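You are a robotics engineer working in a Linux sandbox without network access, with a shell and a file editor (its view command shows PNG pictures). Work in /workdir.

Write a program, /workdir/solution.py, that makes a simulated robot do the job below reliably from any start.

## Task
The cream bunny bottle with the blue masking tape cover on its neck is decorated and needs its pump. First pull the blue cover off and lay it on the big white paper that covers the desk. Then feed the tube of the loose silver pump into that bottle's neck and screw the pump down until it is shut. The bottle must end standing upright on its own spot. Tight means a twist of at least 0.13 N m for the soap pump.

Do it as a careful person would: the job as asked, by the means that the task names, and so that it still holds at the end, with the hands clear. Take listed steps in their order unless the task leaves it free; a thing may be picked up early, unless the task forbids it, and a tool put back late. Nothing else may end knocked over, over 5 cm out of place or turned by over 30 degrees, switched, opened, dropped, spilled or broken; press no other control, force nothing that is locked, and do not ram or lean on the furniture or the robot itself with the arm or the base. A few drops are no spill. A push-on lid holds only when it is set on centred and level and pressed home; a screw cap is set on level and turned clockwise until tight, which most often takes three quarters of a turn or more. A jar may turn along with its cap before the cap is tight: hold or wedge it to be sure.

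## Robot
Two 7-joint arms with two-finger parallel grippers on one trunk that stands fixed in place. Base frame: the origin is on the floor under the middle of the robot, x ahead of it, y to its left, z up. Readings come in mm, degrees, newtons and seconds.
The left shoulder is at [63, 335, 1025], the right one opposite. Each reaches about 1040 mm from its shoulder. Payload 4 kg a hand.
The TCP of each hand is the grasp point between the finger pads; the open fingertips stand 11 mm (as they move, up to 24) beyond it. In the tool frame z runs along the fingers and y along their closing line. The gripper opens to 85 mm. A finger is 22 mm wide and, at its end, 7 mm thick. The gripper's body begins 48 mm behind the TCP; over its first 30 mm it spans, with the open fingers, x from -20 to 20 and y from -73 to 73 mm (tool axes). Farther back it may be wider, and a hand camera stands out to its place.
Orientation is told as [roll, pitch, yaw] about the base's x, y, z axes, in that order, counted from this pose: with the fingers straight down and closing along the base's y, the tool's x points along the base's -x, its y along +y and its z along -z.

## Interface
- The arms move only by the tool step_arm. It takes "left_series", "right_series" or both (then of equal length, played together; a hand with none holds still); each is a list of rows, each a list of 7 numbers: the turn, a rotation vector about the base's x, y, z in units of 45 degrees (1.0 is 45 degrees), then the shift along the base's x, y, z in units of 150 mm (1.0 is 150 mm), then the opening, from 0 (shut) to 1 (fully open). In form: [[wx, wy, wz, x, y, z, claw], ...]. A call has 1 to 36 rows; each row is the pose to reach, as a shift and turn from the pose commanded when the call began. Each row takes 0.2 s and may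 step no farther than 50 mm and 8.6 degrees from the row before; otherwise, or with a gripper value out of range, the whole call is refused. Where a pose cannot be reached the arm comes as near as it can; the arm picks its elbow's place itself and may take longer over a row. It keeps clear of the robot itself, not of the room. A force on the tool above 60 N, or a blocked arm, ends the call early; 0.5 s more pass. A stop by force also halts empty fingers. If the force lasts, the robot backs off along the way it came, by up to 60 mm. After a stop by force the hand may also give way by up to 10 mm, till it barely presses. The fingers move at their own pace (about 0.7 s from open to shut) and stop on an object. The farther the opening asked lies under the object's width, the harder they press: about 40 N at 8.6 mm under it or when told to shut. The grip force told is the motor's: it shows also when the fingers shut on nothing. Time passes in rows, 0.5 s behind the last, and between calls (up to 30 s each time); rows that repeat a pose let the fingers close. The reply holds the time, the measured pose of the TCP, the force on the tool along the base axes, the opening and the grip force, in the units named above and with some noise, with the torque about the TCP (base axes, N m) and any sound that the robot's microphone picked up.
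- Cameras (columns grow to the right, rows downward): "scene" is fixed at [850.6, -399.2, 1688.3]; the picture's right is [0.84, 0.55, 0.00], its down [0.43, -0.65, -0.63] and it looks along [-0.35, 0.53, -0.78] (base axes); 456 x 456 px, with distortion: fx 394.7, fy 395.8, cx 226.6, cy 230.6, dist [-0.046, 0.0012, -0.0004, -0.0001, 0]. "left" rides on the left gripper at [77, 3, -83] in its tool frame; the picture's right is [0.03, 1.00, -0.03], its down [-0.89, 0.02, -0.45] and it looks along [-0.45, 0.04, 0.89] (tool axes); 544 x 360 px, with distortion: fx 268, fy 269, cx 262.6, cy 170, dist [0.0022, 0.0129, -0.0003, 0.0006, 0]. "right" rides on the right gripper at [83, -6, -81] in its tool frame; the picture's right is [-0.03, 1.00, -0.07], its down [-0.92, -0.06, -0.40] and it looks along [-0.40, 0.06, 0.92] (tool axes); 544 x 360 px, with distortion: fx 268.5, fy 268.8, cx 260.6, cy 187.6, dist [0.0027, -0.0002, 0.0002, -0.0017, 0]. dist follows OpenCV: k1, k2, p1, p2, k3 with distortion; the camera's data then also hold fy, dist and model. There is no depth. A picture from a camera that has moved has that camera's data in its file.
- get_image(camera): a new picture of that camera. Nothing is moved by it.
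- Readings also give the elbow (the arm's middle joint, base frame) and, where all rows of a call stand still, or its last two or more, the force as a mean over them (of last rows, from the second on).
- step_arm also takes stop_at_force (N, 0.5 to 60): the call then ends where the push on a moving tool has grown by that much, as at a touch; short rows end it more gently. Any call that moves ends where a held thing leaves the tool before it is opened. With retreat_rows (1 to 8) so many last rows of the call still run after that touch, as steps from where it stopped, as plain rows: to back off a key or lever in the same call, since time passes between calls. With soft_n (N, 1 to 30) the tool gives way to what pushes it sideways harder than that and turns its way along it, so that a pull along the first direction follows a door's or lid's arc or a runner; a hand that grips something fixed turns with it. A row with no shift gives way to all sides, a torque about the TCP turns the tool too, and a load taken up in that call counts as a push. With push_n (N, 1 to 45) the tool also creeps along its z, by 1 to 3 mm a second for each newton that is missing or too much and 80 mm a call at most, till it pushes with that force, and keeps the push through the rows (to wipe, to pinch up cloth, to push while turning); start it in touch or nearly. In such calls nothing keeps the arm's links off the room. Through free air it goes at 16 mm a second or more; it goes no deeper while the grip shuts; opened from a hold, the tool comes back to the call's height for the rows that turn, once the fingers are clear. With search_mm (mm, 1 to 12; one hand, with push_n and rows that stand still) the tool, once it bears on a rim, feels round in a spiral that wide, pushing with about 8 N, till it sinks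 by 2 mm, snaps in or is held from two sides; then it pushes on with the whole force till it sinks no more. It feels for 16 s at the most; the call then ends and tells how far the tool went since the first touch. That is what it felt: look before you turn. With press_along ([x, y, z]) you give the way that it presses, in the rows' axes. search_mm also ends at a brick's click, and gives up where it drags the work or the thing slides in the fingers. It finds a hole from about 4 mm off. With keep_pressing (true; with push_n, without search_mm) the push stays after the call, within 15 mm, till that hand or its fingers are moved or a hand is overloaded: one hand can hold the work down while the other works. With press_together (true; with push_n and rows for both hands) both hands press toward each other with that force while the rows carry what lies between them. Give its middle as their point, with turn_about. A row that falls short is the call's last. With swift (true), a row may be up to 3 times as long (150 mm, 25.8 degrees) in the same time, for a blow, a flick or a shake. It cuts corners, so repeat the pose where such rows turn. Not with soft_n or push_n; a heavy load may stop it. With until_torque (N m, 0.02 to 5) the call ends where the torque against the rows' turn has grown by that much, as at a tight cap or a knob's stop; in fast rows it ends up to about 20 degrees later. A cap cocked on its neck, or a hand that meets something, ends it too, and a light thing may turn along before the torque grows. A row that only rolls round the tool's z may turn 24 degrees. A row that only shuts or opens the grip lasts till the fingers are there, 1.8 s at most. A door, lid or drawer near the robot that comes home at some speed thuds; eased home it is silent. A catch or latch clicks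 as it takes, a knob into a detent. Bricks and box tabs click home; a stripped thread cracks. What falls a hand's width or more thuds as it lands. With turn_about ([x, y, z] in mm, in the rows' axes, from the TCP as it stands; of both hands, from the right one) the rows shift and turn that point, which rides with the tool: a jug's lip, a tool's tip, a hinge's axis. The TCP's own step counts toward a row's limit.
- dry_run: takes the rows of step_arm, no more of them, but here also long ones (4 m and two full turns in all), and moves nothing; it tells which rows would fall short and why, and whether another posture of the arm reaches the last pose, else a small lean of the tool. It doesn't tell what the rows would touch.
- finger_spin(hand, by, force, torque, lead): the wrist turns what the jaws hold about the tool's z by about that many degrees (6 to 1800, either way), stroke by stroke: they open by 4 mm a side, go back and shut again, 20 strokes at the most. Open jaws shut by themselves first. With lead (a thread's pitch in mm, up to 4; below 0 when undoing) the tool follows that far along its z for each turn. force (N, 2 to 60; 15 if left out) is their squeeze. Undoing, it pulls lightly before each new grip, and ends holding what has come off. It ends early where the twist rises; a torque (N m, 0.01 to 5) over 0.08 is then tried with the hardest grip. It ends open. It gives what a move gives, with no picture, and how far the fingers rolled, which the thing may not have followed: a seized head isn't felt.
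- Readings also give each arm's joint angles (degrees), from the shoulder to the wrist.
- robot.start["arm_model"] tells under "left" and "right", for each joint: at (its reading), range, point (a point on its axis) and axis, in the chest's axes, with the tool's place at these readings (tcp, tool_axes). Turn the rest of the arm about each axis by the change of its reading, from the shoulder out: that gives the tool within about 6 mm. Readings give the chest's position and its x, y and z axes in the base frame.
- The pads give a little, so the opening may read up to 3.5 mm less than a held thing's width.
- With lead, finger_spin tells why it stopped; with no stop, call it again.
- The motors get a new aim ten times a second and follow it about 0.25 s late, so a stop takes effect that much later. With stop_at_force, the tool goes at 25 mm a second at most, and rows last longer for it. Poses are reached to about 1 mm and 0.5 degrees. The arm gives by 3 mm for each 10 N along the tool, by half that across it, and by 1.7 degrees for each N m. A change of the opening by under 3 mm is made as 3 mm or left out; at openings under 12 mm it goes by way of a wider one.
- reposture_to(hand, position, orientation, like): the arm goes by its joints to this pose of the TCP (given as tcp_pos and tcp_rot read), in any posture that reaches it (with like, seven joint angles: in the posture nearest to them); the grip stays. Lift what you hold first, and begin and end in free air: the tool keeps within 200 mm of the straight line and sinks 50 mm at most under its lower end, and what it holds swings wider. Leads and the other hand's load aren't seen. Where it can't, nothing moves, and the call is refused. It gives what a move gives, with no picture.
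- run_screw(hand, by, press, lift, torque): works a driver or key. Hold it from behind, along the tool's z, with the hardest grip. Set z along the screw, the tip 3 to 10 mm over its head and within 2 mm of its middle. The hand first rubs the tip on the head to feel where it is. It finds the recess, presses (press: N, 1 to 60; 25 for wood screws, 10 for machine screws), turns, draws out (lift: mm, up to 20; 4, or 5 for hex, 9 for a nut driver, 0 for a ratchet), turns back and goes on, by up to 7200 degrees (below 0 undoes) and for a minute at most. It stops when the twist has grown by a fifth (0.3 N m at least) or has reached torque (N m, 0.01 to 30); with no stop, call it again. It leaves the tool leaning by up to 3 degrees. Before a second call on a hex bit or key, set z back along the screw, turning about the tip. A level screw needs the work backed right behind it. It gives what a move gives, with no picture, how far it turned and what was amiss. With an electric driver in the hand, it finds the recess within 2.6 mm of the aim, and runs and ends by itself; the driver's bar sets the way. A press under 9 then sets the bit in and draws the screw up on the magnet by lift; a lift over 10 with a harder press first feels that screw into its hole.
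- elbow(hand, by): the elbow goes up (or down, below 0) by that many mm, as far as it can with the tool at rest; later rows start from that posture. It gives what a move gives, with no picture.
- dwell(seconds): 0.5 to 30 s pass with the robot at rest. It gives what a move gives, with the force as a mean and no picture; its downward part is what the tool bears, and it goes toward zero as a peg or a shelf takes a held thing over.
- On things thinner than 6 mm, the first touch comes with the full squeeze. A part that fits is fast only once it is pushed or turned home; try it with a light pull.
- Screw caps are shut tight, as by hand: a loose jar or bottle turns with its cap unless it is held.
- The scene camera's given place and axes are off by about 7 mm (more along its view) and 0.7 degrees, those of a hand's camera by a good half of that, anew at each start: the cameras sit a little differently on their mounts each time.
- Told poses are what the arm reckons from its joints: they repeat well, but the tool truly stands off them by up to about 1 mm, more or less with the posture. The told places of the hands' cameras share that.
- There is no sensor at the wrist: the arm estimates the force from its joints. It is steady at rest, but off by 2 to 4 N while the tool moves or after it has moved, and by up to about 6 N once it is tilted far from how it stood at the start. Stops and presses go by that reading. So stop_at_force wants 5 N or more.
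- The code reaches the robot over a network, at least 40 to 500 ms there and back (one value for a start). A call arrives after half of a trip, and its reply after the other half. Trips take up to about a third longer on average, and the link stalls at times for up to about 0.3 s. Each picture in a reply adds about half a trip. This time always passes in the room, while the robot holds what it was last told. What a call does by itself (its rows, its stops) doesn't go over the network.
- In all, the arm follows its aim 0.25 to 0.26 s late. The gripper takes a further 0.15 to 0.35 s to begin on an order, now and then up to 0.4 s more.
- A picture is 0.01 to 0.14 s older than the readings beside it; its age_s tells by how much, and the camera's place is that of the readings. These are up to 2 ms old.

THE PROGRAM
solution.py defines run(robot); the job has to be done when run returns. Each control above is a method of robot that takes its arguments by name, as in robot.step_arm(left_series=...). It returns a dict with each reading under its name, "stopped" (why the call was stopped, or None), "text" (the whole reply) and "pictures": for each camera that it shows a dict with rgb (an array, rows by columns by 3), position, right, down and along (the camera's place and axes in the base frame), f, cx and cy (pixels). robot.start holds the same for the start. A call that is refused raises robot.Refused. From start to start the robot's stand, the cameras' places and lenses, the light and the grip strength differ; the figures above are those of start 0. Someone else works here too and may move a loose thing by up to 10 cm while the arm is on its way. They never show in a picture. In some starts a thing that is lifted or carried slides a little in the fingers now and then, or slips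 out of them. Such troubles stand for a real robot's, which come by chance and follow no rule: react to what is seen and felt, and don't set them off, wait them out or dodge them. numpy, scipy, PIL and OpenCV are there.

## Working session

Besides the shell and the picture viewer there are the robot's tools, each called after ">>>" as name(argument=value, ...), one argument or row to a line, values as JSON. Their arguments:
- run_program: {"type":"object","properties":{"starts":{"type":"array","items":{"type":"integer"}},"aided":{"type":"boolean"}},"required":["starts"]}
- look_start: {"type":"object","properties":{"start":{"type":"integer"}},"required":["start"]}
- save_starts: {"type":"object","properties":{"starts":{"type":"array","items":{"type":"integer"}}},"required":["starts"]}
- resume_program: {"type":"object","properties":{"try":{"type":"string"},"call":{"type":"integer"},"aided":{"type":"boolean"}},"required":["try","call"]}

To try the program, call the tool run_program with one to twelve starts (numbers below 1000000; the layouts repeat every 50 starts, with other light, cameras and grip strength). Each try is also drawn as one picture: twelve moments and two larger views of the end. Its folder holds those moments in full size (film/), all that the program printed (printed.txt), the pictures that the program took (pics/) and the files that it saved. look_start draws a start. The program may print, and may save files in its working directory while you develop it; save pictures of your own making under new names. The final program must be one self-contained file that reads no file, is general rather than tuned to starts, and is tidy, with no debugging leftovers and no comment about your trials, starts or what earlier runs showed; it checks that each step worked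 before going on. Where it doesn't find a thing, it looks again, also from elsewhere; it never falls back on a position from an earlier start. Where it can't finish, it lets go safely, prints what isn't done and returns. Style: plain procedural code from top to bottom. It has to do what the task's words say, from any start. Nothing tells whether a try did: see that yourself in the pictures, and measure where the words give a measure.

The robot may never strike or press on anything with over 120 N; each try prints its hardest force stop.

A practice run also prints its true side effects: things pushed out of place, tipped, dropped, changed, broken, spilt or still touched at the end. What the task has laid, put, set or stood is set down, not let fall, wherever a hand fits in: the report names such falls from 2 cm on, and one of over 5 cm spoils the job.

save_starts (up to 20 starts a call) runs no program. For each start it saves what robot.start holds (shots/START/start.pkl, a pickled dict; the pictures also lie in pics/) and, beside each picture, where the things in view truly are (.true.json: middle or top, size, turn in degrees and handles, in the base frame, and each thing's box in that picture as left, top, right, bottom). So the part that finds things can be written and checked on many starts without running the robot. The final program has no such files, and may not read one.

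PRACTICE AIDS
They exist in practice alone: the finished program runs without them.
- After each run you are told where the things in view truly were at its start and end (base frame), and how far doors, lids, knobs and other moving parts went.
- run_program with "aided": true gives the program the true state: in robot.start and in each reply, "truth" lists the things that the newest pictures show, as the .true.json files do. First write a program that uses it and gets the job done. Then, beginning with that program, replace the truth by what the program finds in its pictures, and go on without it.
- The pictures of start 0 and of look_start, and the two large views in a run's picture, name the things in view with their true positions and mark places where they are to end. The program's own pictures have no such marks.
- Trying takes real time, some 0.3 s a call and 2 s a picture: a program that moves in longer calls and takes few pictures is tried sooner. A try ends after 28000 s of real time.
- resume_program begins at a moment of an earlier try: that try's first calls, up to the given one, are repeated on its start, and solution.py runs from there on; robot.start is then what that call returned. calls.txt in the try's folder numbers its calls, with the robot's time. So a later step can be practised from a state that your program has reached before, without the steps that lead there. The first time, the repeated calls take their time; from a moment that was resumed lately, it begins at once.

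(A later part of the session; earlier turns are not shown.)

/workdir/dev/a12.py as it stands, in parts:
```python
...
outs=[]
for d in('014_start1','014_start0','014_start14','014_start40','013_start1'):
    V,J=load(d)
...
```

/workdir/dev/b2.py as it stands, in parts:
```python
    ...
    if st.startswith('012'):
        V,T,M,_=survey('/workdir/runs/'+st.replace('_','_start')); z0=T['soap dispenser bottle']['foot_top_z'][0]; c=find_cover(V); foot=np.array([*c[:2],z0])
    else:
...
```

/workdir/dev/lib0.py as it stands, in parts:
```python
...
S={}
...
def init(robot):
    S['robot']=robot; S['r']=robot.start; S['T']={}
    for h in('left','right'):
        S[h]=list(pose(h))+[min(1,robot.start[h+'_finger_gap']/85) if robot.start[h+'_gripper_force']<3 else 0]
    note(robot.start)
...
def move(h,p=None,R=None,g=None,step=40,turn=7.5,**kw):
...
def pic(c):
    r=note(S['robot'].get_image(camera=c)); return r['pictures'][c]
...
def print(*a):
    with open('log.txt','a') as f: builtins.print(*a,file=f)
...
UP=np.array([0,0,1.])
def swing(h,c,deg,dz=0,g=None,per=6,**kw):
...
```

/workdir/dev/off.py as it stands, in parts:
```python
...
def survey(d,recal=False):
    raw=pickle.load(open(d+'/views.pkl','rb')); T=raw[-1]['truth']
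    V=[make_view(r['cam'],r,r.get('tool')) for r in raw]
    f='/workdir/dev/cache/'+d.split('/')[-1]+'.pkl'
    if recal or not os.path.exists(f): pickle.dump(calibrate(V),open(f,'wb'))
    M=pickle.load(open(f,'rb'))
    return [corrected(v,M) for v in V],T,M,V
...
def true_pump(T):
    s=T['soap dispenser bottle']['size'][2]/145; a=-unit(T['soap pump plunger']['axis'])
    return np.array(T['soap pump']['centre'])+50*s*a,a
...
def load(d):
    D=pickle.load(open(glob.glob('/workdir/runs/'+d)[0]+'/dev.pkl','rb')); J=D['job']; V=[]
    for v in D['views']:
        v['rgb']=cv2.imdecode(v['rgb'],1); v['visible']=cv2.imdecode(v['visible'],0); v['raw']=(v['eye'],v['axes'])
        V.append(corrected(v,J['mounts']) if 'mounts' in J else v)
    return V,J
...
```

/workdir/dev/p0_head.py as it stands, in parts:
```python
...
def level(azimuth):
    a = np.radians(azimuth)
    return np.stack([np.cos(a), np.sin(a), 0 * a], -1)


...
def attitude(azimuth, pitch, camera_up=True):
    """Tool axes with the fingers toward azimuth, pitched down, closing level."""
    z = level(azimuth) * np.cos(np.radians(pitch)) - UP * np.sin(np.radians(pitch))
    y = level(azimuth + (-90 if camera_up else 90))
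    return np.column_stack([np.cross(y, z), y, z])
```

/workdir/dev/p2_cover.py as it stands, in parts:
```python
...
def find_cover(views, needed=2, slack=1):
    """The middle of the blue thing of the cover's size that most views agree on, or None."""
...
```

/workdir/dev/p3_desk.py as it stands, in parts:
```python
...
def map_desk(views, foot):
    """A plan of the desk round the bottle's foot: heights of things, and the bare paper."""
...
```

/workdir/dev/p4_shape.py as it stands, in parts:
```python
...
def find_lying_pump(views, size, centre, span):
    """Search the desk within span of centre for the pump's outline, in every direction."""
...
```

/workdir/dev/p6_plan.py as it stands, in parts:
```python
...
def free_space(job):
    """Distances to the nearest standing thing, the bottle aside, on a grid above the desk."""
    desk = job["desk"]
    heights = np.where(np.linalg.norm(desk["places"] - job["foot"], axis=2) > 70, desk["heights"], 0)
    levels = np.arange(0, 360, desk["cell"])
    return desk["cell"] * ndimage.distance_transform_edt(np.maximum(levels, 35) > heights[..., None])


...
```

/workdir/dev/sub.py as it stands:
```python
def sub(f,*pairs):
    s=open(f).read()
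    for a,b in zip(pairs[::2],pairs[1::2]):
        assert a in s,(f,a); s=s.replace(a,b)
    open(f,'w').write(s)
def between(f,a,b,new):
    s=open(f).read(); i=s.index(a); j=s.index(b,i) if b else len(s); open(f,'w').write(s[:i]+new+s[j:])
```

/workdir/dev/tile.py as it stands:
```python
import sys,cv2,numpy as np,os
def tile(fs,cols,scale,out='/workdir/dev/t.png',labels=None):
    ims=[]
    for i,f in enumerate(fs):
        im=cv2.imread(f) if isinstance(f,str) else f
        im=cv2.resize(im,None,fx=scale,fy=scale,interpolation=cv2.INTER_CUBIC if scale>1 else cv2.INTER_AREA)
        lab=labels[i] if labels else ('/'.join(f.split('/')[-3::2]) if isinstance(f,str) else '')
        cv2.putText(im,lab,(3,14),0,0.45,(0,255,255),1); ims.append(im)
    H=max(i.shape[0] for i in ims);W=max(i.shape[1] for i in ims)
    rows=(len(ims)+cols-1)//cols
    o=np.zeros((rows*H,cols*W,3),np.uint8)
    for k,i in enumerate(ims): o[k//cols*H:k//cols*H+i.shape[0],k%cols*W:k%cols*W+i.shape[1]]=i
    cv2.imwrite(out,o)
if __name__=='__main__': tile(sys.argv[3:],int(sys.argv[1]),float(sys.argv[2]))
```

View /workdir/dev/t.png

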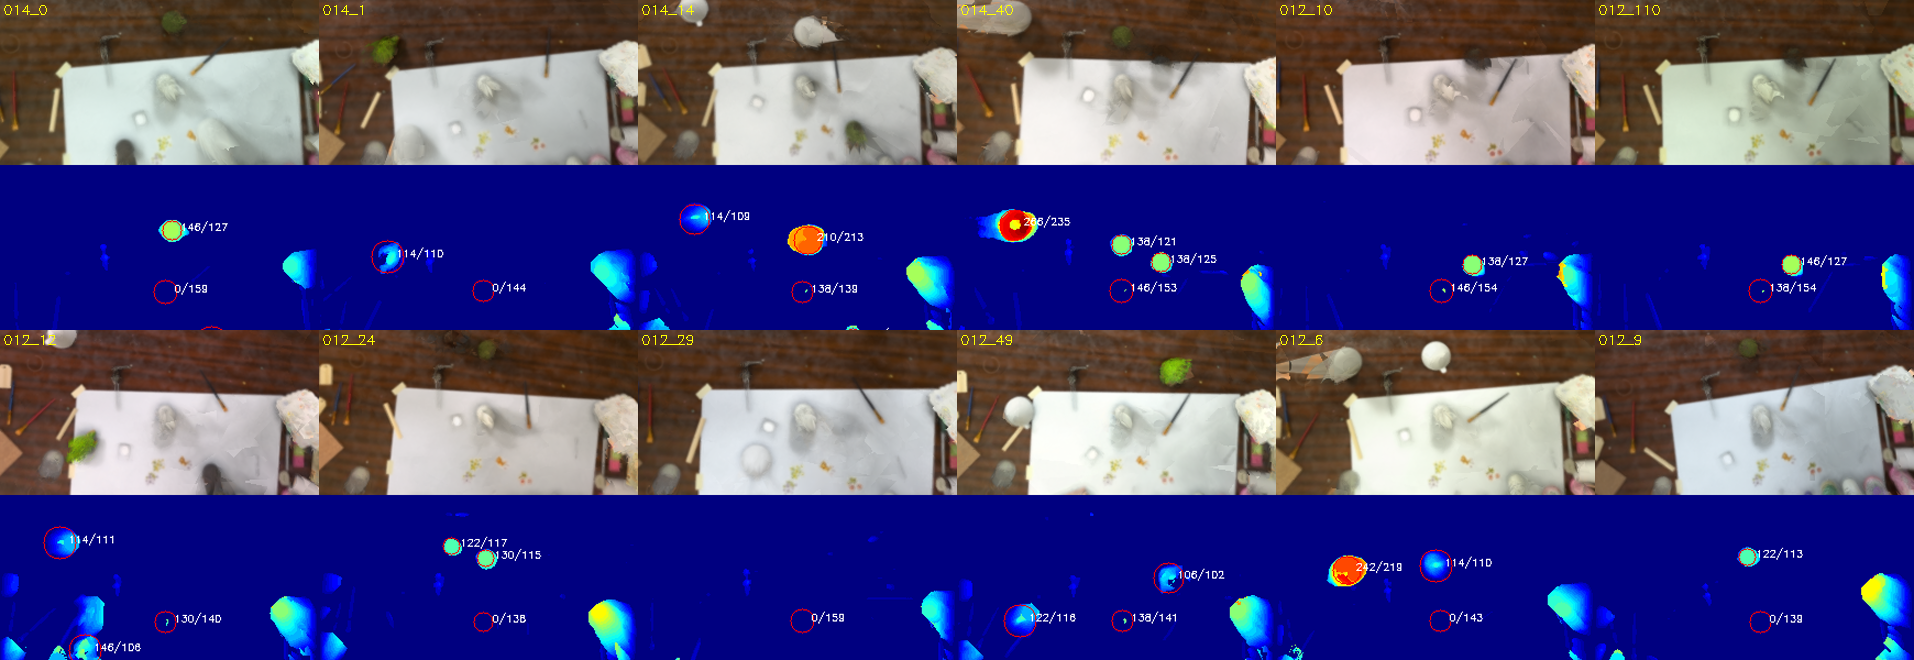

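```bash
cd /workdir/dev && cat > jobs.py <<'E'
exec(open('off.py').read())
def getjob(st,redo=False):
    f='/workdir/dev/cache/job_%s.pkl'%st
    if not redo and os.path.exists(f): J=pickle.load(open(f,'rb'))
    else:
        if st.startswith('012'):
            V,T,M,_=survey('/workdir/runs/'+st.replace('_','_start')); z0=T['soap dispenser bottle']['foot_top_z'][0]; c=find_cover(V)
            J=dict(load('014_start1')[1]); J['foot']=np.array([*c[:2],z0]); J['size']=(c[2]-z0)/139
            J['pump']=find_lying_pump(V,J['size'],J['foot']-[80,80,0],320)[:2]
        else:
            V,J=load(st.replace('_','_start')); V=V[:17]; T=V[-1]['truth']
        J['desk']=map_desk(V,J['foot']); J['T']=T; pickle.dump(J,open(f,'wb'))
    J['space']=free_space(J); return J
E
cat > b3.py <<'E'
exec(open('jobs.py').read())
for st in sys.argv[1:]:
    J=getjob(st); print(st,J['foot'],J['size'])
    for az in range(-114,25,6):
        row=[]
        for pitch in (22,26):
            place, axes = J["foot"] + 21 * UP - 8 * level(az), attitude(az, pitch)
            for back in (0,42):
                p=place-back*axes[:,2]
                balls=p+HAND_BALLS[:,:3]@axes.T
                cl=(ndimage.map_coordinates(J['space'],((balls-J['desk']['corner'])/4).T,order=1,cval=200)-HAND_BALLS[:,3])
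                row.append('%4d(%2d) r%d'%(cl.min(),cl.argmin(),np.linalg.norm(p-310*axes[:,2]-J['chest']-J['model']['left']['point'][1])))
        print('%5d'%az,*row,sep='  ')
E
python3 b3.py 014_40 012_10 012_110 012_49; python3 - <<'E'
import json,numpy as np
for i in range(50):
    T={}
    for c in ['scene','left','right']:
        for t in json.load(open(f'/workdir/shots/{i}/pics/000_{c}.true.json'))['things']: T[t['name']]=t
    b=T['soap dispenser bottle']; print(i,[int(x) for x in b['centre'][:2]],int(b['foot_top_z'][0]),'%.2f'%(b['size'][2]/145),end=' | ')
E
```

```text
014_40 [786.11  72.34 795.61] 1.0613069077618689
 -114    53( 6) r849    52( 5) r864    53( 6) r843    51( 5) r858
 -108    45( 6) r820    42( 5) r832    46( 6) r815    43( 5) r827
 -102    39( 6) r791    31( 6) r799    40( 6) r787    31( 6) r795
  -96    34( 6) r761    20( 6) r765    35( 6) r757    21( 6) r762
  -90    25(15) r730     9( 6) r731    25(16) r727    10( 6) r728
  -84     8(16) r699     1( 6) r696     8(16) r698     3( 6) r694
  -78    -8(16) r669    -8(15) r661    -7(16) r668    -8(15) r660
  -72   -24(16) r639   -26(15) r627   -23(17) r639   -26(15) r627
  -66   -43(17) r610   -44(15) r594   -40(17) r611   -42(15) r595
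  -60   -47(16) r583   -47(15) r562   -47(16) r585   -47(15) r564
  -54   -47(16) r558   -47(14) r532   -47(16) r560   -47(15) r535
  -48   -47(16) r535   -47(14) r506   -47(16) r539   -47(15) r510
  -42   -46(16) r516   -47(15) r483   -46(17) r520   -46(15) r487
  -36   -32(16) r501   -31(15) r464   -32(17) r506   -32(15) r470
  -30   -15(16) r490   -14(15) r451   -15(16) r495   -14(15) r457
  -24   -13(16) r484   -15(14) r443   -14(16) r489   -14(14) r450
  -18   -29(16) r483   -31(15) r442   -30(16) r489   -28(15) r449
  -12   -45(16) r487   -47(15) r447   -46(16) r493   -44(15) r454
   -6   -47(16) r497   -47(14) r459   -47(16) r501   -47(14) r464
    0   -47(15) r510   -47(14) r475   -47(16) r515   -47(14) r481
    6   -47(16) r528   -47(14) r497   -47(16) r532   -47(14) r501
   12   -47(16) r550   -47(15) r522   -47(16) r552   -47(15) r526
   18   -33(16) r574   -33(15) r551   -34(16) r576   -32(15) r554
   24   -17(16) r600   -16(14) r582   -17(16) r601   -15(14) r584
012_10 [681.17 110.71 784.  ] 1.059378621776346
 -114    31( 5) r747    33( 5) r763    32( 5) r740    33( 5) r756
 -108    24( 6) r719    23( 5) r733    24( 6) r713    23( 5) r726
 -102    17( 6) r690    15( 5) r701    17( 6) r685    15( 5) r695
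  -96    10( 6) r661     5( 6) r668    11( 6) r656     5( 6) r662
  -90     5( 6) r630    -7( 6) r634     6( 6) r627    -7( 6) r629
  -84     0(15) r600   -18( 6) r599     0(15) r597   -16( 6) r596
  -78   -14(16) r570   -22( 6) r565   -13(15) r567   -22( 6) r562
  -72   -31(16) r540   -30(14) r530   -29(16) r538   -30(14) r528
  -66   -45(16) r510   -45(14) r496   -43(16) r510   -43(14) r496
  -60   -47(15) r482   -47(14) r464   -47(15) r482   -47(14) r464
  -54   -47(15) r456   -47(14) r433   -47(15) r457   -47(14) r434
  -48   -47(15) r433   -47(14) r404   -47(15) r434   -47(14) r406
  -42   -47(15) r412   -47(14) r380   -47(15) r415   -47(14) r382
  -36   -46(16) r396   -47(14) r359   -46(16) r399   -45(14) r363
  -30   -31(15) r384   -34(14) r344   -31(16) r387   -32(14) r349
  -24   -17(15) r377   -22( 2) r336   -17(15) r381   -22( 2) r341
  -18    -3(15) r376   -20( 2) r335    -4(15) r380   -21( 2) r339
  -12     2( 2) r381   -10( 2) r341     3( 2) r384   -10( 2) r345
   -6     6( 2) r391     1( 1) r353     7( 2) r394     1( 2) r357
    0    12( 2) r406     8( 1) r371    13( 2) r408     8( 1) r375
    6    18( 2) r425    17( 1) r395    19( 2) r427    17( 1) r397
   12    26( 2) r447    27( 1) r422    26( 2) r448    27( 1) r423
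   18    32( 1) r473    38( 1) r452    32( 1) r473    37( 1) r452
   24    38( 1) r500    48( 1) r484    38( 1) r499    47( 1) r484
012_110 [680.84 110.93 784.  ] 1.067708302682038
 -114    33( 6) r746    33( 5) r763    33( 6) r740    33( 5) r756
 -108    24( 6) r719    23( 5) r732    24( 6) r713    23( 5) r726
 -102    17( 6) r690    15( 5) r700    17( 6) r685    15( 5) r694
  -96    10( 6) r660     5( 6) r667    11( 6) r656     5( 6) r662
  -90     6( 6) r630    -7( 6) r633     7( 6) r626    -7( 6) r629
  -84     0(15) r600   -18( 6) r599     0(15) r597   -16( 6) r595
  -78   -14(15) r569   -22( 6) r565   -13(15) r567   -22( 6) r562
  -72   -30(16) r539   -30(14) r530   -29(16) r538   -30(14) r528
  -66   -45(16) r510   -45(14) r496   -42(16) r509   -43(14) r495
  -60   -47(15) r482   -47(14) r463   -47(15) r482   -47(14) r464
  -54   -47(15) r456   -47(14) r433   -47(15) r457   -47(14) r434
  -48   -47(15) r432   -47(14) r404   -47(15) r434   -47(14) r406
  -42   -47(15) r412   -47(14) r379   -47(15) r414   -47(14) r382
  -36   -46(16) r396   -46(14) r359   -46(16) r398   -45(14) r362
  -30   -31(15) r384   -32(14) r344   -31(16) r387   -31(14) r348
  -24   -17(15) r377   -22( 2) r336   -17(15) r381   -22( 2) r340
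  -18    -3(15) r376   -20( 2) r334    -4(15) r380   -19( 2) r339
  -12     4( 2) r381   -10( 2) r340     6( 2) r384    -9( 2) r345
   -6     7( 2) r391     1( 2) r353     8( 2) r394     1( 2) r357
    0    13( 2) r405    12( 1) r371    14( 2) r408    12( 1) r374
    6    21( 2) r424    21( 1) r394    21( 2) r426    21( 1) r397
   12    30( 2) r447    31( 1) r422    29( 2) r448    30( 1) r423
   18    34( 1) r472    41( 1) r452    34( 1) r472    40( 1) r452
   24    39( 1) r499    52( 1) r484    39( 1) r499    51( 1) r483
012_49 [769.42  44.89 701.  ] 0.9688429161144761
 -114    87( 6) r847    85( 7) r859    88( 6) r840    87( 5) r851
 -108    80( 6) r819    66( 7) r828    81( 6) r812    78( 7) r820
 -102    64( 7) r790    40( 7) r795    75( 7) r784    56( 7) r788
  -96    50( 7) r760    20( 7) r762    61( 7) r755    35( 7) r755
  -90    46( 7) r730    10( 7) r728    57( 7) r725    28( 7) r722
  -84    46(21) r700    10(21) r694    53(12) r696    29( 3) r689
  -78    35(16) r671    12( 3) r660    40(12) r668    29( 3) r656
  -72    20(16) r642    17(12) r627    27(16) r640    19(12) r624
  -66     6(18) r615     0(12) r595    11(18) r613     4(12) r593
  -60   -15(18) r590   -13(17) r565    -7(18) r588    -5(17) r564
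  -54   -34(18) r566   -30(17) r538   -19(18) r566   -17(17) r537
  -48   -34(19) r546   -39(17) r513   -19(18) r546   -23(17) r513
  -42   -36(18) r529   -33(17) r493   -21(18) r530   -18(16) r493
  -36   -23(18) r516   -23(17) r477   -12(18) r517   -12(17) r478
  -30    -3(18) r507    -2(17) r466     3(18) r509     4(17) r468
  -24    18(18) r504    18(16) r462    22(18) r505    22(16) r463
  -18    38(17) r505    38(16) r463    41(17) r506    41(16) r465
  -12    57(17) r511    53( 2) r470    60(17) r512    56( 2) r472
   -6    72( 2) r521    63( 2) r483    74( 2) r522    65( 2) r484
    0    78( 2) r536    73( 2) r501    79( 2) r536    75( 2) r501
    6    85( 2) r554    83( 1) r523    85( 2) r554    84( 1) r523
   12    92( 2) r576    81( 7) r549    93( 2) r575    93( 1) r548
   18    94( 3) r600    82( 3) r578    99( 1) r599   103( 1) r576
   24    95( 3) r627    84( 3) r609   104( 1) r624   107( 3) r606
0 [841, 101] 812 1.10 | 1 [744, 154] 731 1.00 | 2 [742, 181] 726 0.99 | 3 [789, 38] 743 1.01 | 4 [829, 73] 729 1.00 | 5 [759, 123] 738 0.99 | 6 [802, 103] 729 0.99 | 7 [790, 139] 735 1.01 | 8 [756, 40] 785 1.06 | 9 [812, 201] 695 0.96 | 10 [680, 111] 784 1.06 | 11 [779, 62] 745 1.00 | 12 [782, 25] 717 0.97 | 13 [767, 54] 805 1.08 | 14 [797, 47] 712 0.96 | 15 [841, -22] 818 1.12 | 16 [838, 160] 710 0.96 | 17 [779, 181] 793 1.08 | 18 [817, 77] 799 1.08 | 19 [817, 3] 811 1.09 | 20 [776, 60] 728 0.99 | 21 [792, 2] 710 0.97 | 22 [790, 40] 728 0.99 | 23 [809, 8] 731 0.99 | 24 [838, -34] 698 0.96 | 25 [839, 38] 728 0.99 | 26 [757, 94] 779 1.06 | 27 [805, 12] 807 1.10 | 28 [759, 146] 812 1.12 | 29 [774, 94] 796 1.10 | 30 [789, 68] 808 1.10 | 31 [762, 87] 800 1.09 | 32 [846, 19] 814 1.12 | 33 [831, 46] 707 0.97 | 34 [774, 124] 699 0.97 | 35 [774, 133] 816 1.10 | 36 [831, 119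] 733 1.00 | 37 [790, 51] 798 1.08 | 38 [803, 12] 812 1.10 | 39 [750, 145] 720 0.97 | 40 [786, 72] 794 1.07 | 41 [788, 83] 785 1.07 | 42 [755, 76] 788 1.08 | 43 [834, 11] 745 1.01 | 44 [845, 51] 704 0.95 | 45 [773, 107] 799 1.10 | 46 [774, 101] 808 1.09 | 47 [836, 132] 811 1.11 | 48 [773, 64] 726 0.98 | 49 [769, 45] 701 0.97 | 
```

```bash
cd /workdir/dev && cat lib0.py; grep -n -B6 -A3 "refus" ../runs/014_start0/calls.txt | cut -c1-260 | tail -12; tail -8 ../runs/014_start0/log.txt | cut -c1-220
```

```text
import numpy as np, cv2, pickle, time
from scipy.spatial.transform import Rotation as Rot
DOWN=np.diag([-1.,1,-1])
S={}
def unit(v):
    v=np.asarray(v,float); return v/np.linalg.norm(v)
def pose(h,r=None):
    r=r or S['r']
    return np.array(r[h+'_tcp_pos'],float),Rot.from_euler('xyz',r[h+'_tcp_rot'],degrees=True).as_matrix()@DOWN
def init(robot):
    S['robot']=robot; S['r']=robot.start; S['T']={}
    for h in('left','right'):
        S[h]=list(pose(h))+[min(1,robot.start[h+'_finger_gap']/85) if robot.start[h+'_gripper_force']<3 else 0]
    note(robot.start)
def note(r):
    if 'left_tcp_pos' in r: S['r']=r
    t=r.get('truth')
    if t:
        if isinstance(t,dict): t=t.get('things',[])
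        for x in t: S['T'][x['name']]=x
    return r
def move(h,p=None,R=None,g=None,step=40,turn=7.5,**kw):
    p0,R0,g0=S[h]
    p=p0 if p is None else np.array(p,float); R=R0 if R is None else R; g=g0 if g is None else g
    w=Rot.from_matrix(R@R0.T).as_rotvec(degrees=True); d=p-p0
    n=int(max(1,np.ceil(np.linalg.norm(d)/step),np.ceil(np.linalg.norm(w)/turn)))
    k=0
    while k<n:
        m=min(36,n-k)
        rows=[[*map(float,w*i/n/45),*map(float,d*i/n/150),float(g)] for i in range(1,m+1)]
        r=note(S['robot'].step_arm(**{h+'_series':rows},**kw)); k+=m
        if r['stopped']:
            print('STOP',r['stopped']); S[h]=list(pose(h))+[g]; return r
    S[h]=[p,R,g]
    e=np.linalg.norm(pose(h)[0]-p)
    if e>3: print('short',h,e,r['text'])
    return r
def frame(z,x):
    z=unit(z); y=unit(np.cross(z,x)); return np.column_stack([np.cross(y,z),y,z])
def aim(az,pitch):
    a,b=np.radians([az,pitch]); d=np.array([np.cos(a),np.sin(a),0])
    return d*np.cos(b)-np.array([0,0,1])*np.sin(b)
def pic(c):
    r=note(S['robot'].get_image(camera=c)); return r['pictures'][c]
def show(h,tag=''):
    r=S['r']; print(tag,h,r['t'],r[h+'_tcp_pos'],r[h+'_tcp_rot'],'F',r[h+'_force'],'M',r[h+'_wrist_torque'],'gap',r[h+'_finger_gap'],r[h+'_gripper_force'],'q',r[h+'_joint angles'])
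import builtins
def print(*a):
    with open('log.txt','a') as f: builtins.print(*a,file=f)
def tr(*ns):
    for n in ns:
        t=S['T'].get({'b':'soap dispenser bottle','c':'masking tape cover','p':'soap pump','l':'soap pump plunger'}[n])
        if t: print('   ',n,*[t.get(k) for k in('centre','yaw','tilt','now','axis') if k in t])
UP=np.array([0,0,1.])
def swing(h,c,deg,dz=0,g=None,per=6,**kw):
    p0,R0,g0=S[h]; g=g0 if g is None else g
    n=int(np.ceil(abs(deg)/per)); rows=[]
    for i in range(1,n+1):
        Q=Rot.from_euler('z',deg*i/n,degrees=True).as_matrix(); p=c+Q@(p0-c)+UP*dz*i/n
        rows.append([0,0,deg*i/n/45,*map(float,(p-p0)/150),g])
    r=note(S['robot'].step_arm(**{h+'_series':rows+[rows[-1]]*3},**kw))
    S[h]=[p,Q@R0,g]
    if r['stopped']: print('STOP',r['stopped']); S[h]=list(pose(h))+[g]
    for l in r['text'].split('\n'):
        if not l.startswith(('t:','left_','right_','chest','right joints allow')): print('   !',l)
    return r
    r 158.9 [-132.25 -221.57   89.33] az 7.0 pt 70.6 F [3.2, -0.7, 3.2] M 0.17 gap 60.4 q [ 17  45  -6  70  12  47 161] 
  view 24 right
pump seen [0.7  0.79 0.  ] 0.59 | err [-1.46 -0.    0.1 ] axis err [-0.04  0.28 -0.  ] yaw -87.0 tilt 89 h 15.5 pl -0.0 btilt 0 byaw -87.0
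    r 161.5 [-131.65 -220.97   29.43] az 8.4 pt 71.0 F [2.8, -1.1, 1.5] M 0.23 gap 60.4 q [ 17  49  -4  73  10  40 161] 
    r 163.3 [-131.85 -220.87   29.23] az 8.3 pt 71.0 F [2.4, -0.7, 1.7] M 0.21 gap 35.2 q [ 17  49  -4  73  10  40 161] 
    r 164.9 [-131.75 -220.47   90.03] az 7.8 pt 71.3 F [1.5, -0.6, -1.2] M -0.02 gap 35.2 q [ 17  45  -6  69  10  48 162] 
    r 167.4 [-214.15 -250.37  429.13] az 7.8 pt 71.5 F [1.7, -1.1, -1.3] M 0.12 gap 35.2 q [ 17  32  -8  29   9 101 168] 
end 167.4 213.33
```

```bash
cd /workdir/dev && cat > e9.py <<'E'
def rep(tag):
    r=S['r']; pic('scene'); T=S['T']
    print(tag,r['t'],'R',r['right_tcp_pos'],r['right_force'],r['right_finger_gap'],r['right_gripper_force'],'L',r['left_tcp_pos'][2],r['left_force'],r['left_finger_gap'],'rel',T['masking tape cover']['centre'][2]-T['soap dispenser bottle']['centre'][2],[l for l in r['text'].split('\n') if 'heard' in l])
def run(robot):
    init(robot); rep('0')
    move('right',g=40/85); move('right',g=27.5/85); move('right'); rep('light')
    for k in range(7):
        move('right',S['right'][0]+UP*3); rep('up')
E
cat lib0.py e9.py > ../solution.py
```

```text
(no output)
```

>>> resume_program(
  try="014_start14",
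  call=59,
  aided=true,
)

```text
start 14: the program ran to its end; ended at 163 s after 19 calls; force stops 0; side effects: dispenser is still touched; dispenser/tape is still touched; dispenser does not stay where it was left; picture: runs/016_start14/film.png
truly, at the start (base frame, mm): soap dispenser bottle middle [797.0, 47.0, 781.0], turned -89.0 degrees; kitchen roll middle [609.0, 65.0, 818.0], turned -89.0 degrees; funnel middle [533.0, -346.0, 766.0], turned 19.0 degrees; soap pump plunger middle [649.0, -133.0, 725.0], slid to -0.0 (shut 0.0, open 11.0); masking tape cover middle [797.0, 47.0, 845.0], turned -89.0 degrees; soap pump middle [734.0, -129.0, 725.0], turned -87.0 degrees; flat paintbrush middle [743.0, 166.0, 715.0], turned 7.0 degrees
truly, at the end (base frame, mm): soap dispenser bottle middle [798.0, 45.0, 787.0], turned -89.0 degrees; masking tape cover middle [797.0, 46.0, 858.0], turned -89.0 degrees; flat paintbrush middle [743.0, 166.0, 715.0], turned 7.0 degrees; glue dish middle [864.0, -120.0, 721.0], turned 64.0 degrees; kitchen roll middle [609.0, 65.0, 818.0], turned -89.0 degrees; yellow flower cut-out middle [987.0, 38.0, 712.0], its own corners [[968.0, 20.0, 712.0], [1006.0, 19.0, 712.0], [1009.0, 43.0, 712.0], [968.0, 58.0, 712.0]], 100% lying open; bunny cut-out middle [972.0, 135.0, 712.0], its own corners [[947.0, 118.0, 712.0], [967.0, 108.0, 712.0], [995.0, 150.0, 712.0], [965.0, 157.0, 712.0]], 100% lying open; soap pump middle [734.0, -129.0, 725.0], turned -87.0 degrees; soap pump plunger middle [649.0, -133.0, 725.0], slid to -0.0 (shut 0.0, open 11.0); glitter jar middle [964.0, 229.0, 765.0], turned -110.0 degrees; lilac flower cut-out middle [1039.0, 16.0, 712.0], its own corners [[1017.0, 5.0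, 712.0], [1050.0, -5.0, 712.0], [1060.0, 26.0, 712.0], [1027.0, 42.0, 712.0]], 100% lying open; glitter jar lid middle [964.0, 229.0, 814.0], turned -110.0 degrees; acrylic block middle [1059.0, 144.0, 717.0], turned 1.0 degrees; pink flower cut-out middle [1018.0, 222.0, 712.0], its own corners [[993.0, 208.0, 712.0], [1024.0, 200.0, 712.0], [1032.0, 247.0, 712.0], [1018.0, 250.0, 712.0]], 100% lying open; glue bottle middle [1112.0, 193.0, 753.0], turned -23.0 degrees; cotton swab middle [896.0, 428.0, 714.0], turned -29.0 degrees
truly, parts that move: soap pump plunger slides from 0 (shut) to 11 (open) mm: -0 at the start, -0 to -0 on the way, -0 at the end
```

```bash
cd /workdir; cat runs/016_start14/log.txt | grep -E "^(0|light|up|STOP)"
```

```text
0 150.1 R [788.6, 40.1, 862.3] [-0.3, 0.0, -0.1] 29.9 48.8 L 732.9 [3.8, 0.1, 0.2] 62.7 rel 64.0 []
light 153.8 R [788.6, 40.1, 862.3] [-0.1, -0.1, -0.1] 29.9 14.4 L 732.8 [3.6, 0.3, 0.0] 62.7 rel 64.0 []
up 155.0 R [789.0, 40.2, 862.8] [-0.3, 0.2, -2.9] 29.9 13.1 L 733.4 [4.1, 0.3, 1.5] 62.7 rel 64.0 []
up 156.2 R [789.3, 39.9, 865.2] [-0.4, -0.1, -8.0] 29.9 13.8 L 735.5 [3.0, 0.6, 5.0] 62.7 rel 65.0 ['heard: pop']
up 157.4 R [789.6, 40.1, 868.3] [0.1, -0.3, -8.7] 29.9 13.0 L 736.8 [3.4, 1.1, 5.9] 62.7 rel 66.0 []
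up 158.6 R [789.7, 39.8, 870.3] [0.0, 0.1, -10.2] 29.9 13.4 L 737.4 [3.0, 0.9, 6.5] 62.7 rel 67.0 []
up 159.8 R [789.8, 40.1, 872.4] [-0.4, 0.1, -11.5] 29.9 13.4 L 738.8 [2.8, 1.3, 6.9] 62.7 rel 69.0 []
up 161.0 R [789.5, 40.0, 873.9] [0.8, -0.3, -11.6] 29.9 13.7 L 738.9 [2.0, 1.6, 7.3] 62.7 rel 70.0 []
up 162.2 R [789.2, 40.0, 875.3] [1.0, -0.1, -11.6] 29.9 13.2 L 738.9 [2.0, 1.5, 7.4] 62.7 rel 71.0 []
```

```bash
cd /workdir/dev && python3 - <<'E'
from sub import *
between('e9.py','def run','','''def run(robot):
    init(robot); rep('0'); c=np.array([797.,46,860])
    move('right',S['right'][0]+UP*9,step=2); rep('up')
    for k in range(2): move('right'); rep('wait')
    for k in range(4):
        swing('right',c,12*(-1)**k,dz=4,per=4); rep('twist')
    for k in range(2): move('right',S['right'][0]+UP*6,step=2,soft_n=1); rep('soft')
''')
E
cat lib0.py e9.py > ../solution.py
```

```text
(no output)
```

>>> resume_program(
  try="014_start14",
  call=59,
  aided=true,
)

```text
start 14: the program ran to its end; ended at 167 s after 19 calls; force stops 0; side effects: dispenser is still touched; dispenser/tape is still touched; picture: runs/017_start14/film.png
truly, at the start (base frame, mm): soap dispenser bottle middle [797.0, 47.0, 781.0], turned -89.0 degrees; kitchen roll middle [609.0, 65.0, 818.0], turned -89.0 degrees; funnel middle [533.0, -346.0, 766.0], turned 19.0 degrees; soap pump plunger middle [649.0, -133.0, 725.0], slid to -0.0 (shut 0.0, open 11.0); masking tape cover middle [797.0, 47.0, 845.0], turned -89.0 degrees; soap pump middle [734.0, -129.0, 725.0], turned -87.0 degrees; flat paintbrush middle [743.0, 166.0, 715.0], turned 7.0 degrees
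truly, at the end (base frame, mm): soap dispenser bottle middle [797.0, 46.0, 781.0], turned -89.0 degrees; masking tape cover middle [797.0, 46.0, 882.0], turned -89.0 degrees; flat paintbrush middle [743.0, 166.0, 715.0], turned 7.0 degrees; glue dish middle [864.0, -120.0, 721.0], turned 64.0 degrees; yellow flower cut-out middle [987.0, 38.0, 712.0], its own corners [[968.0, 20.0, 712.0], [1006.0, 19.0, 712.0], [1009.0, 43.0, 712.0], [968.0, 58.0, 712.0]], 100% lying open; bunny cut-out middle [972.0, 135.0, 712.0], its own corners [[947.0, 118.0, 712.0], [967.0, 108.0, 712.0], [995.0, 150.0, 712.0], [965.0, 157.0, 712.0]], 100% lying open; kitchen roll middle [609.0, 65.0, 818.0], turned -89.0 degrees; soap pump middle [734.0, -129.0, 725.0], turned -87.0 degrees; soap pump plunger middle [649.0, -133.0, 725.0], slid to -0.0 (shut 0.0, open 11.0); glitter jar middle [964.0, 229.0, 765.0], turned -110.0 degrees; lilac flower cut-out middle [1039.0, 16.0, 712.0], its own corners [[1017.0, 5.0, 712.0], [1050.0, -5.0, 712.0], [1060.0, 26.0, 712.0], [1027.0, 42.0, 712.0]], 100% lying open; glitter jar lid middle [964.0, 229.0, 814.0], turned -110.0 degrees; pink flower cut-out middle [1018.0, 222.0, 712.0], its own corners [[993.0, 208.0, 712.0], [1024.0, 200.0, 712.0], [1032.0, 247.0, 712.0], [1018.0, 250.0, 712.0]], 100% lying open; acrylic block middle [1059.0, 144.0, 717.0], turned 1.0 degrees; glue bottle middle [1112.0, 193.0, 753.0], turned -23.0 degrees; cotton swab middle [896.0, 428.0, 714.0], turned -29.0 degrees
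truly, parts that move: soap pump plunger slides from 0 (shut) to 11 (open) mm: -0 at the start, -0 to -0 on the way, -0 at the end
```

```bash
cd /workdir; cat runs/017_start14/log.txt | grep -E "^(0|wait|twist|soft|up|STOP)"; grep -l "pop" runs/0*/log.txt runs/0*/printed.txt
```

```text
0 150.1 R [788.6, 40.1, 862.3] [-0.3, 0.0, -0.1] 29.9 48.8 L 732.9 [3.8, 0.1, 0.2] 62.7 rel 64.0 []
up 152.1 R [789.5, 39.9, 868.3] [0.9, -1.0, -7.8] 29.9 48.3 L 737.3 [2.5, 0.1, 6.1] 62.7 rel 65.0 ['heard: pop']
wait 153.2 R [789.5, 40.2, 869.2] [0.8, -1.2, -7.4] 29.9 48.9 L 737.2 [2.8, 0.2, 5.7] 62.7 rel 67.0 []
wait 154.4 R [789.5, 40.3, 869.5] [0.7, -1.2, -6.8] 29.9 49.1 L 736.6 [2.7, 0.1, 5.1] 62.7 rel 67.0 []
twist 156.6 R [791.3, 38.3, 873.1] [-0.9, 0.2, -8.7] 29.9 48.8 L 737.7 [2.7, 1.0, 5.5] 62.7 rel 70.0 []
twist 158.8 R [789.7, 40.3, 876.3] [-0.1, 0.1, -9.2] 29.9 49.1 L 737.9 [2.5, 1.2, 5.9] 62.4 rel 73.0 []
twist 161.0 R [791.5, 38.7, 880.9] [-1.5, 1.1, -8.4] 29.9 48.5 L 738.6 [2.9, 0.4, 5.9] 62.4 rel 76.0 []
twist 163.4 R [789.0, 39.8, 887.8] [-0.1, 0.8, -0.4] 29.9 49.2 L 732.3 [1.8, 0.3, 0.4] 62.1 rel 89.0 []
soft 165.0 R [789.3, 39.8, 893.2] [0.6, -0.3, -1.8] 29.9 48.8 L 732.3 [1.8, 0.4, 0.5] 62.1 rel 95.0 []
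soft 166.6 R [789.2, 40.0, 899.6] [0.6, 0.0, -2.4] 29.9 48.1 L 732.3 [2.1, 0.2, 0.3] 62.1 rel 101.0 []
runs/013_start1/log.txt
runs/014_start0/log.txt
runs/014_start1/log.txt
runs/014_start14/log.txt
runs/015_start14/log.txt
runs/016_start14/log.txt
runs/017_start14/log.txt
```

```bash
cd /workdir; grep -v view runs/014_start1/log.txt | tail -24 | cut -c1-220; for d in 008 010 011; do echo == $d; tail -32 runs/${d}_start45/log.txt | cut -c1-190; done
```

```text
    r 377.0 [-10.8   -7.33 145.78] az 22.4 pt 20.0 F [4.4, 6.0, -0.4] M -0.25 gap 31.6 q [  75   79   68   86 -163   27   96] 
    r 378.4 [-11.    -7.33 145.88] az 21.2 pt 19.9 F [4.9, 5.4, -0.2] M -0.24 gap 31.6 q [  76   79   68   86 -163   25   96] 
    twist L,R [  0.33  -0.93  -0.22 -25.68 -24.45 -24.86] [-0.2, 0.3, -2.0] [5.5, 5.7, -1.1]
turned 53.89 329.2 None
    r 384.7 [-11.1   -7.03 145.68] az 21.1 pt 19.9 F [4.9, 5.6, -1.4] M -0.27 gap 46.0 q [  76   79   68   86 -163   25   96] 
    r 386.3 [-46.8  -20.93 163.58] az 21.1 pt 19.7 F [6.6, 6.1, -2.0] M -0.38 gap 46.0 q [  81   77   70   94 -163   28   96] 
    r 389.1 [-12.4  -50.63 163.48] az 74.9 pt 20.1 F [4.0, 3.4, -1.0] M 0.33 gap 46.0 q [  41   80   68   69 -140   91  108] 
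on bottle 0 0.62 [-0.22 -0.93 -4.59] 0.54 -139.77 | err [0.75 0.62 0.22] axis err [0.17 0.73 0.  ] yaw 125.0 tilt 1 h 139.2 pl -0.0 btilt 1 byaw -87.0
    r 391.8 [ -2.5  -14.53 144.58] az 75.0 pt 20.1 F [4.3, 3.1, -1.1] M 0.68 gap 46.0 q [  42   82   66   62 -141   85  106] 
    r 394.0 [ -2.6  -14.63 144.78] az 74.9 pt 20.1 F [3.9, 2.9, -1.4] M 0.64 gap 31.6 q [  42   82   66   62 -142   85  106] 
    twist L,R [-7.94 -7.33 -6.29 50.43 48.96 48.96] [0.3, 1.0, -2.1] [3.8, 2.8, -1.3]
    r 408.7 [-10.2  -11.03 144.38] az 38.7 pt 20.3 F [5.0, 5.2, -1.5] M -0.02 gap 31.6 q [  66   77   66   89 -158   52  104] 
      ! stopped in row 27 (right hand): the torque grew by the amount asked; the commanded pose is now the measured one
    twist L,R [-13.48 -11.31  -7.99   5.8    7.96   5.71] [0.6, 0.9, -1.2] [4.9, 4.6, -1.4]
turned 36.17 365.36 stopped in row 27 (right hand): the torque grew by the amount asked; the commanded pose is now the measured one
    r 414.9 [-10.2  -10.73 144.38] az 38.8 pt 20.2 F [5.4, 4.7, -2.0] M 0.27 gap 46.0 q [  66   77   66   89 -158   52  104] 
    r 416.6 [-38.1  -33.63 163.48] az 38.8 pt 20.2 F [6.3, 5.7, -1.9] M 0.16 gap 46.0 q [  69   74   67   97 -157   56  106] 
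    r 419.4 [-12.9  -51.43 163.38] az 75.2 pt 20.1 F [4.0, 3.4, -0.7] M 0.56 gap 46.0 q [  41   80   68   68 -140   91  108] 
on bottle 0 0.71 [-1.22 -0.83 -5.43] 0.53 -103.61 | err [0.75 0.71 0.38] axis err [-0.31  1.47 -0.01] yaw 88.0 tilt 0 h 138.2 pl -0.0 btilt 0 byaw -88.0
    r 423.1 [-13.5  -51.23 329.18] az 75.1 pt 20.1 F [3.4, 2.8, -0.5] M 0.36 gap 46.0 q [  41   66   74   64 -131   92   94] 
    l 425.2 [-5.3   5.67 19.68] az -60.1 pt 21.7 F [0.3, 1.4, -1.5] M -0.12 gap 85.2 q [-12  74  -7  81 -95  56 153] 
    l 427.4 [-40.4   66.37  47.68] az -60.0 pt 21.7 F [1.2, 0.6, -2.1] M -0.24 gap 85.2 q [-19  69  -5  88 -91  61 154] 
    l 429.9 [-40.5   66.17 330.08] az -60.1 pt 21.8 F [1.8, 1.7, -1.3] M -0.31 gap 85.2 q [-17  38  -2  86 -78  65 119] 
end 429.9 591.57
== 008
    l [783.0, 101.0, 1141.0] -0.0 [0.01, 0.0, -1.0]
    b [773.0, 106.0, 879.0] -88.0 0
 right 78.9 [763.8, 97.3, 993.2] [0.6, 70.2, -134.3] F [-0.2, -1.0, -2.6] M [0.29, -0.58, 0.27] gap 34.9 38.7 q [-4.4, 62.6, -57.8, 83.0, -22.2, -17.1, 71.2]
    p [775.0, 106.0, 933.0] 59.0 1
    l [782.0, 101.0, 1030.0] -0.0 [0.01, 0.0, -1.0]
    b [773.0, 106.0, 879.0] -88.0 0
STOP stopped in row 1 (right hand): the force on the tool changed by as much as was asked; the commanded pose now lies on the row's line, as far along as the tool got
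 right 81.4 [764.5, 98.2, 968.5] [0.8, 70.2, -134.1] F [1.5, -0.5, -1.9] M [0.33, -0.37, 0.23] gap 34.9 38.9 q [-4.9, 66.3, -59.4, 83.4, -19.6, -19.3, 72.3]
    p [775.0, 107.0, 907.0] 59.0 0
    l [783.0, 102.0, 1005.0] -0.0 [0.01, 0.0, -1.0]
    b [773.0, 106.0, 879.0] -88.0 0
t: 81.4
left_tcp_pos: [769.2, 117.5, 823.0]
left_tcp_rot: [0.0, 71.7, 109.9]
left_force: [-2.1, 1.5, 3.5]
left_wrist_torque: [0.52, 0.14, 0.12]
left_finger_gap: 67.7
left_gripper_force: 31.6
left_joint angles: [-11.8, 73.3, -12.6, 65.2, -77.2, 59.9, 133.9]
left_elbow: [452.8, 418.0, 1147.0]
right_tcp_pos: [764.5, 98.2, 968.5]
right_tcp_rot: [0.8, 70.2, -134.1]
right_force: [1.5, -0.5, -1.9]
right_wrist_torque: [0.33, -0.37, 0.23]
right_finger_gap: 34.9
right_gripper_force: 38.9
right_joint angles: [-4.9, 66.3, -59.4, 83.4, -19.6, -19.3, 72.3]
right_elbow: [441.2, -371.1, 1199.0]
right joints allow a turn about the tool's z of: [360.0, -340.0]
chest position: [-0.0, -0.1, 1024.6]
chest axes: [[1.0, 0.0, 0.0], [0.0, 1.0, 0.0], [0.0, 0.0, 1.0]]
stopped in row 1 (right hand): the force on the tool changed by as much as was asked; the commanded pose now lies on the row's line, as far along as the tool got
== 010
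    b [774.0, 104.0, 880.0] -88.0 1
    p [774.0, 103.0, 898.0] 5.0 1
shut right 203.9 [767.1, 93.7, 962.5] [-0.5, 69.7, -120.5] F [1.2, -2.5, -1.5] M [0.36, -0.3, 0.12] gap 34.9 38.6 q [-10.3, 73.6, -67.3, 72.8, 27.2, 6.0, 40.7]
11 right 207.0 [761.0, 102.3, 962.2] [-1.4, 69.9, -171.6] F [3.4, -1.5, 0.1] M [0.41, -0.51, -0.16] gap 34.9 39.3 q [37.6, 52.9, -9.0, 80.2, -59.1, -40.0, 46.6]
    L [-5.2, 1.1, 5.4] [0.49, 0.15, 0.32]
    p [773.0, 104.0, 898.0] -44.0 1
    b [773.0, 104.0, 880.0] -88.0 1
    p [774.0, 103.0, 898.0] 4.0 1
shut right 214.2 [767.0, 93.8, 962.4] [-0.1, 69.8, -120.3] F [1.6, -3.6, -0.5] M [0.53, -0.38, 0.2] gap 34.9 38.6 q [-10.4, 73.7, -67.4, 73.0, 29.6, 5.7, 38.6]
12 right 217.4 [760.8, 102.3, 962.1] [-1.7, 69.7, -171.7] F [3.1, -2.6, 0.4] M [0.45, -0.6, 0.06] gap 34.9 39.4 q [39.8, 52.5, -4.9, 80.4, -59.9, -37.7, 44.7]
    L [-3.8, 1.5, 4.2] [0.66, -0.04, 0.25]
    p [773.0, 104.0, 898.0] -45.0 1
    b [773.0, 104.0, 880.0] -88.0 1
    p [774.0, 103.0, 898.0] 5.0 1
shut right 224.7 [767.1, 93.8, 961.9] [-0.3, 69.9, -120.5] F [1.1, -2.7, -2.3] M [0.47, -0.53, 0.19] gap 34.9 38.6 q [-10.5, 74.0, -67.8, 73.0, 31.6, 5.8, 36.8]
13 right 227.9 [761.1, 102.4, 961.5] [-1.4, 69.6, -171.4] F [2.4, -3.5, -0.7] M [0.27, -0.4, 0.18] gap 34.9 38.9 q [41.3, 52.4, -2.2, 80.3, -60.6, -36.2, 43.9]
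    L [-4.0, 1.8, 4.7] [0.52, -0.07, 0.14]
    p [774.0, 104.0, 898.0] -44.0 1
    b [774.0, 104.0, 880.0] -88.0 1
    p [774.0, 103.0, 898.0] 5.0 1
shut right 235.7 [767.1, 93.5, 962.4] [-0.7, 69.9, -120.6] F [1.4, -2.8, 0.2] M [0.39, -0.37, 0.07] gap 34.9 38.7 q [-10.6, 74.4, -68.4, 72.8, 32.4, 6.3, 36.5]
14 right 238.9 [760.8, 102.1, 962.2] [-1.4, 69.8, -171.3] F [3.1, -1.9, 0.6] M [0.45, -0.53, 0.01] gap 34.9 38.3 q [41.5, 52.3, -1.6, 80.5, -60.1, -36.0, 43.1]
    L [-4.8, 1.8, 3.1] [0.41, 0.16, 0.25]
    p [774.0, 104.0, 898.0] -43.0 1
    b [774.0, 104.0, 879.0] -88.0 1
    p [774.0, 103.0, 898.0] 5.0 1
shut right 246.2 [767.1, 94.0, 961.8] [0.0, 69.8, -120.1] F [2.5, -1.0, -2.9] M [0.45, -0.48, 0.15] gap 34.9 39.1 q [-10.5, 74.0, -67.9, 73.0, 32.8, 6.0, 35.8]
15 right 249.4 [761.1, 102.2, 961.8] [-0.9, 69.8, -170.9] F [4.4, -2.1, -1.5] M [0.42, -0.45, 0.18] gap 34.9 38.6 q [41.9, 52.4, -1.1, 80.5, -60.2, -35.9, 42.9]
    L [-4.2, 1.2, 5.0] [0.53, -0.01, 0.34]
    p [773.0, 104.0, 899.0] -45.0 1
    b [773.0, 104.0, 880.0] -88.0 1
    p [774.0, 103.0, 898.0] 5.0 1
== 011
right_mean force: [3.18, -1.4, -2.44]
right_wrist_torque: [0.16, -0.58, 0.16]
right_finger_gap: 45.4
right_gripper_force: 0.1
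right_joint angles: [11.7, 82.3, -65.9, 83.3, -10.2, -78.4, 67.5]
right_elbow: [468.9, -254.9, 1087.0]
right joints allow a turn about the tool's z of: [300.0, -360.0]
chest position: [0.1, -0.1, 1024.6]
chest axes: [[1.0, 0.0, -0.0001], [0.0, 1.0, 0.0], [0.0001, 0.0, 1.0]]
19 58.0 54.0 [767.0, 103.0, 895.0] 2 -93.0 34.6 [0.53, 0.26] R [8.2, -3.4, -0.3] 1.08 L [-9.5, 4.8, 5.8] -1.01
short right 5.770081563538625 t: 308.4
left_tcp_pos: [769.5, 118.4, 822.4]
left_tcp_rot: [0.0, 71.3, 110.0]
left_force: [-3.5, 0.1, 2.0]
left_mean force: [-4.54, 0.8, 2.33]
left_wrist_torque: [0.55, 0.3, 0.44]
left_finger_gap: 65.9
left_gripper_force: 32.3
left_joint angles: [-11.9, 73.2, -12.6, 65.1, -76.8, 59.6, 133.6]
left_elbow: [453.0, 418.1, 1148.0]
right_tcp_pos: [764.8, 102.6, 953.0]
right_tcp_rot: [-4.2, 86.7, -171.4]
right_force: [1.4, -1.3, -3.0]
right_mean force: [2.99, -1.35, -3.0]
right_wrist_torque: [0.05, -0.86, 0.04]
right_finger_gap: 45.4
right_gripper_force: 0.1
right_joint angles: [11.9, 80.7, -63.3, 83.8, -11.1, -77.5, 64.8]
right_elbow: [466.9, -253.1, 1097.9]
right joints allow a turn about the tool's z of: [300.0, -360.0]
chest position: [0.1, -0.1, 1024.6]
chest axes: [[1.0, 0.0, -0.0001], [0.0, 1.0, 0.0], [0.0001, 0.0, 1.0]]
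```

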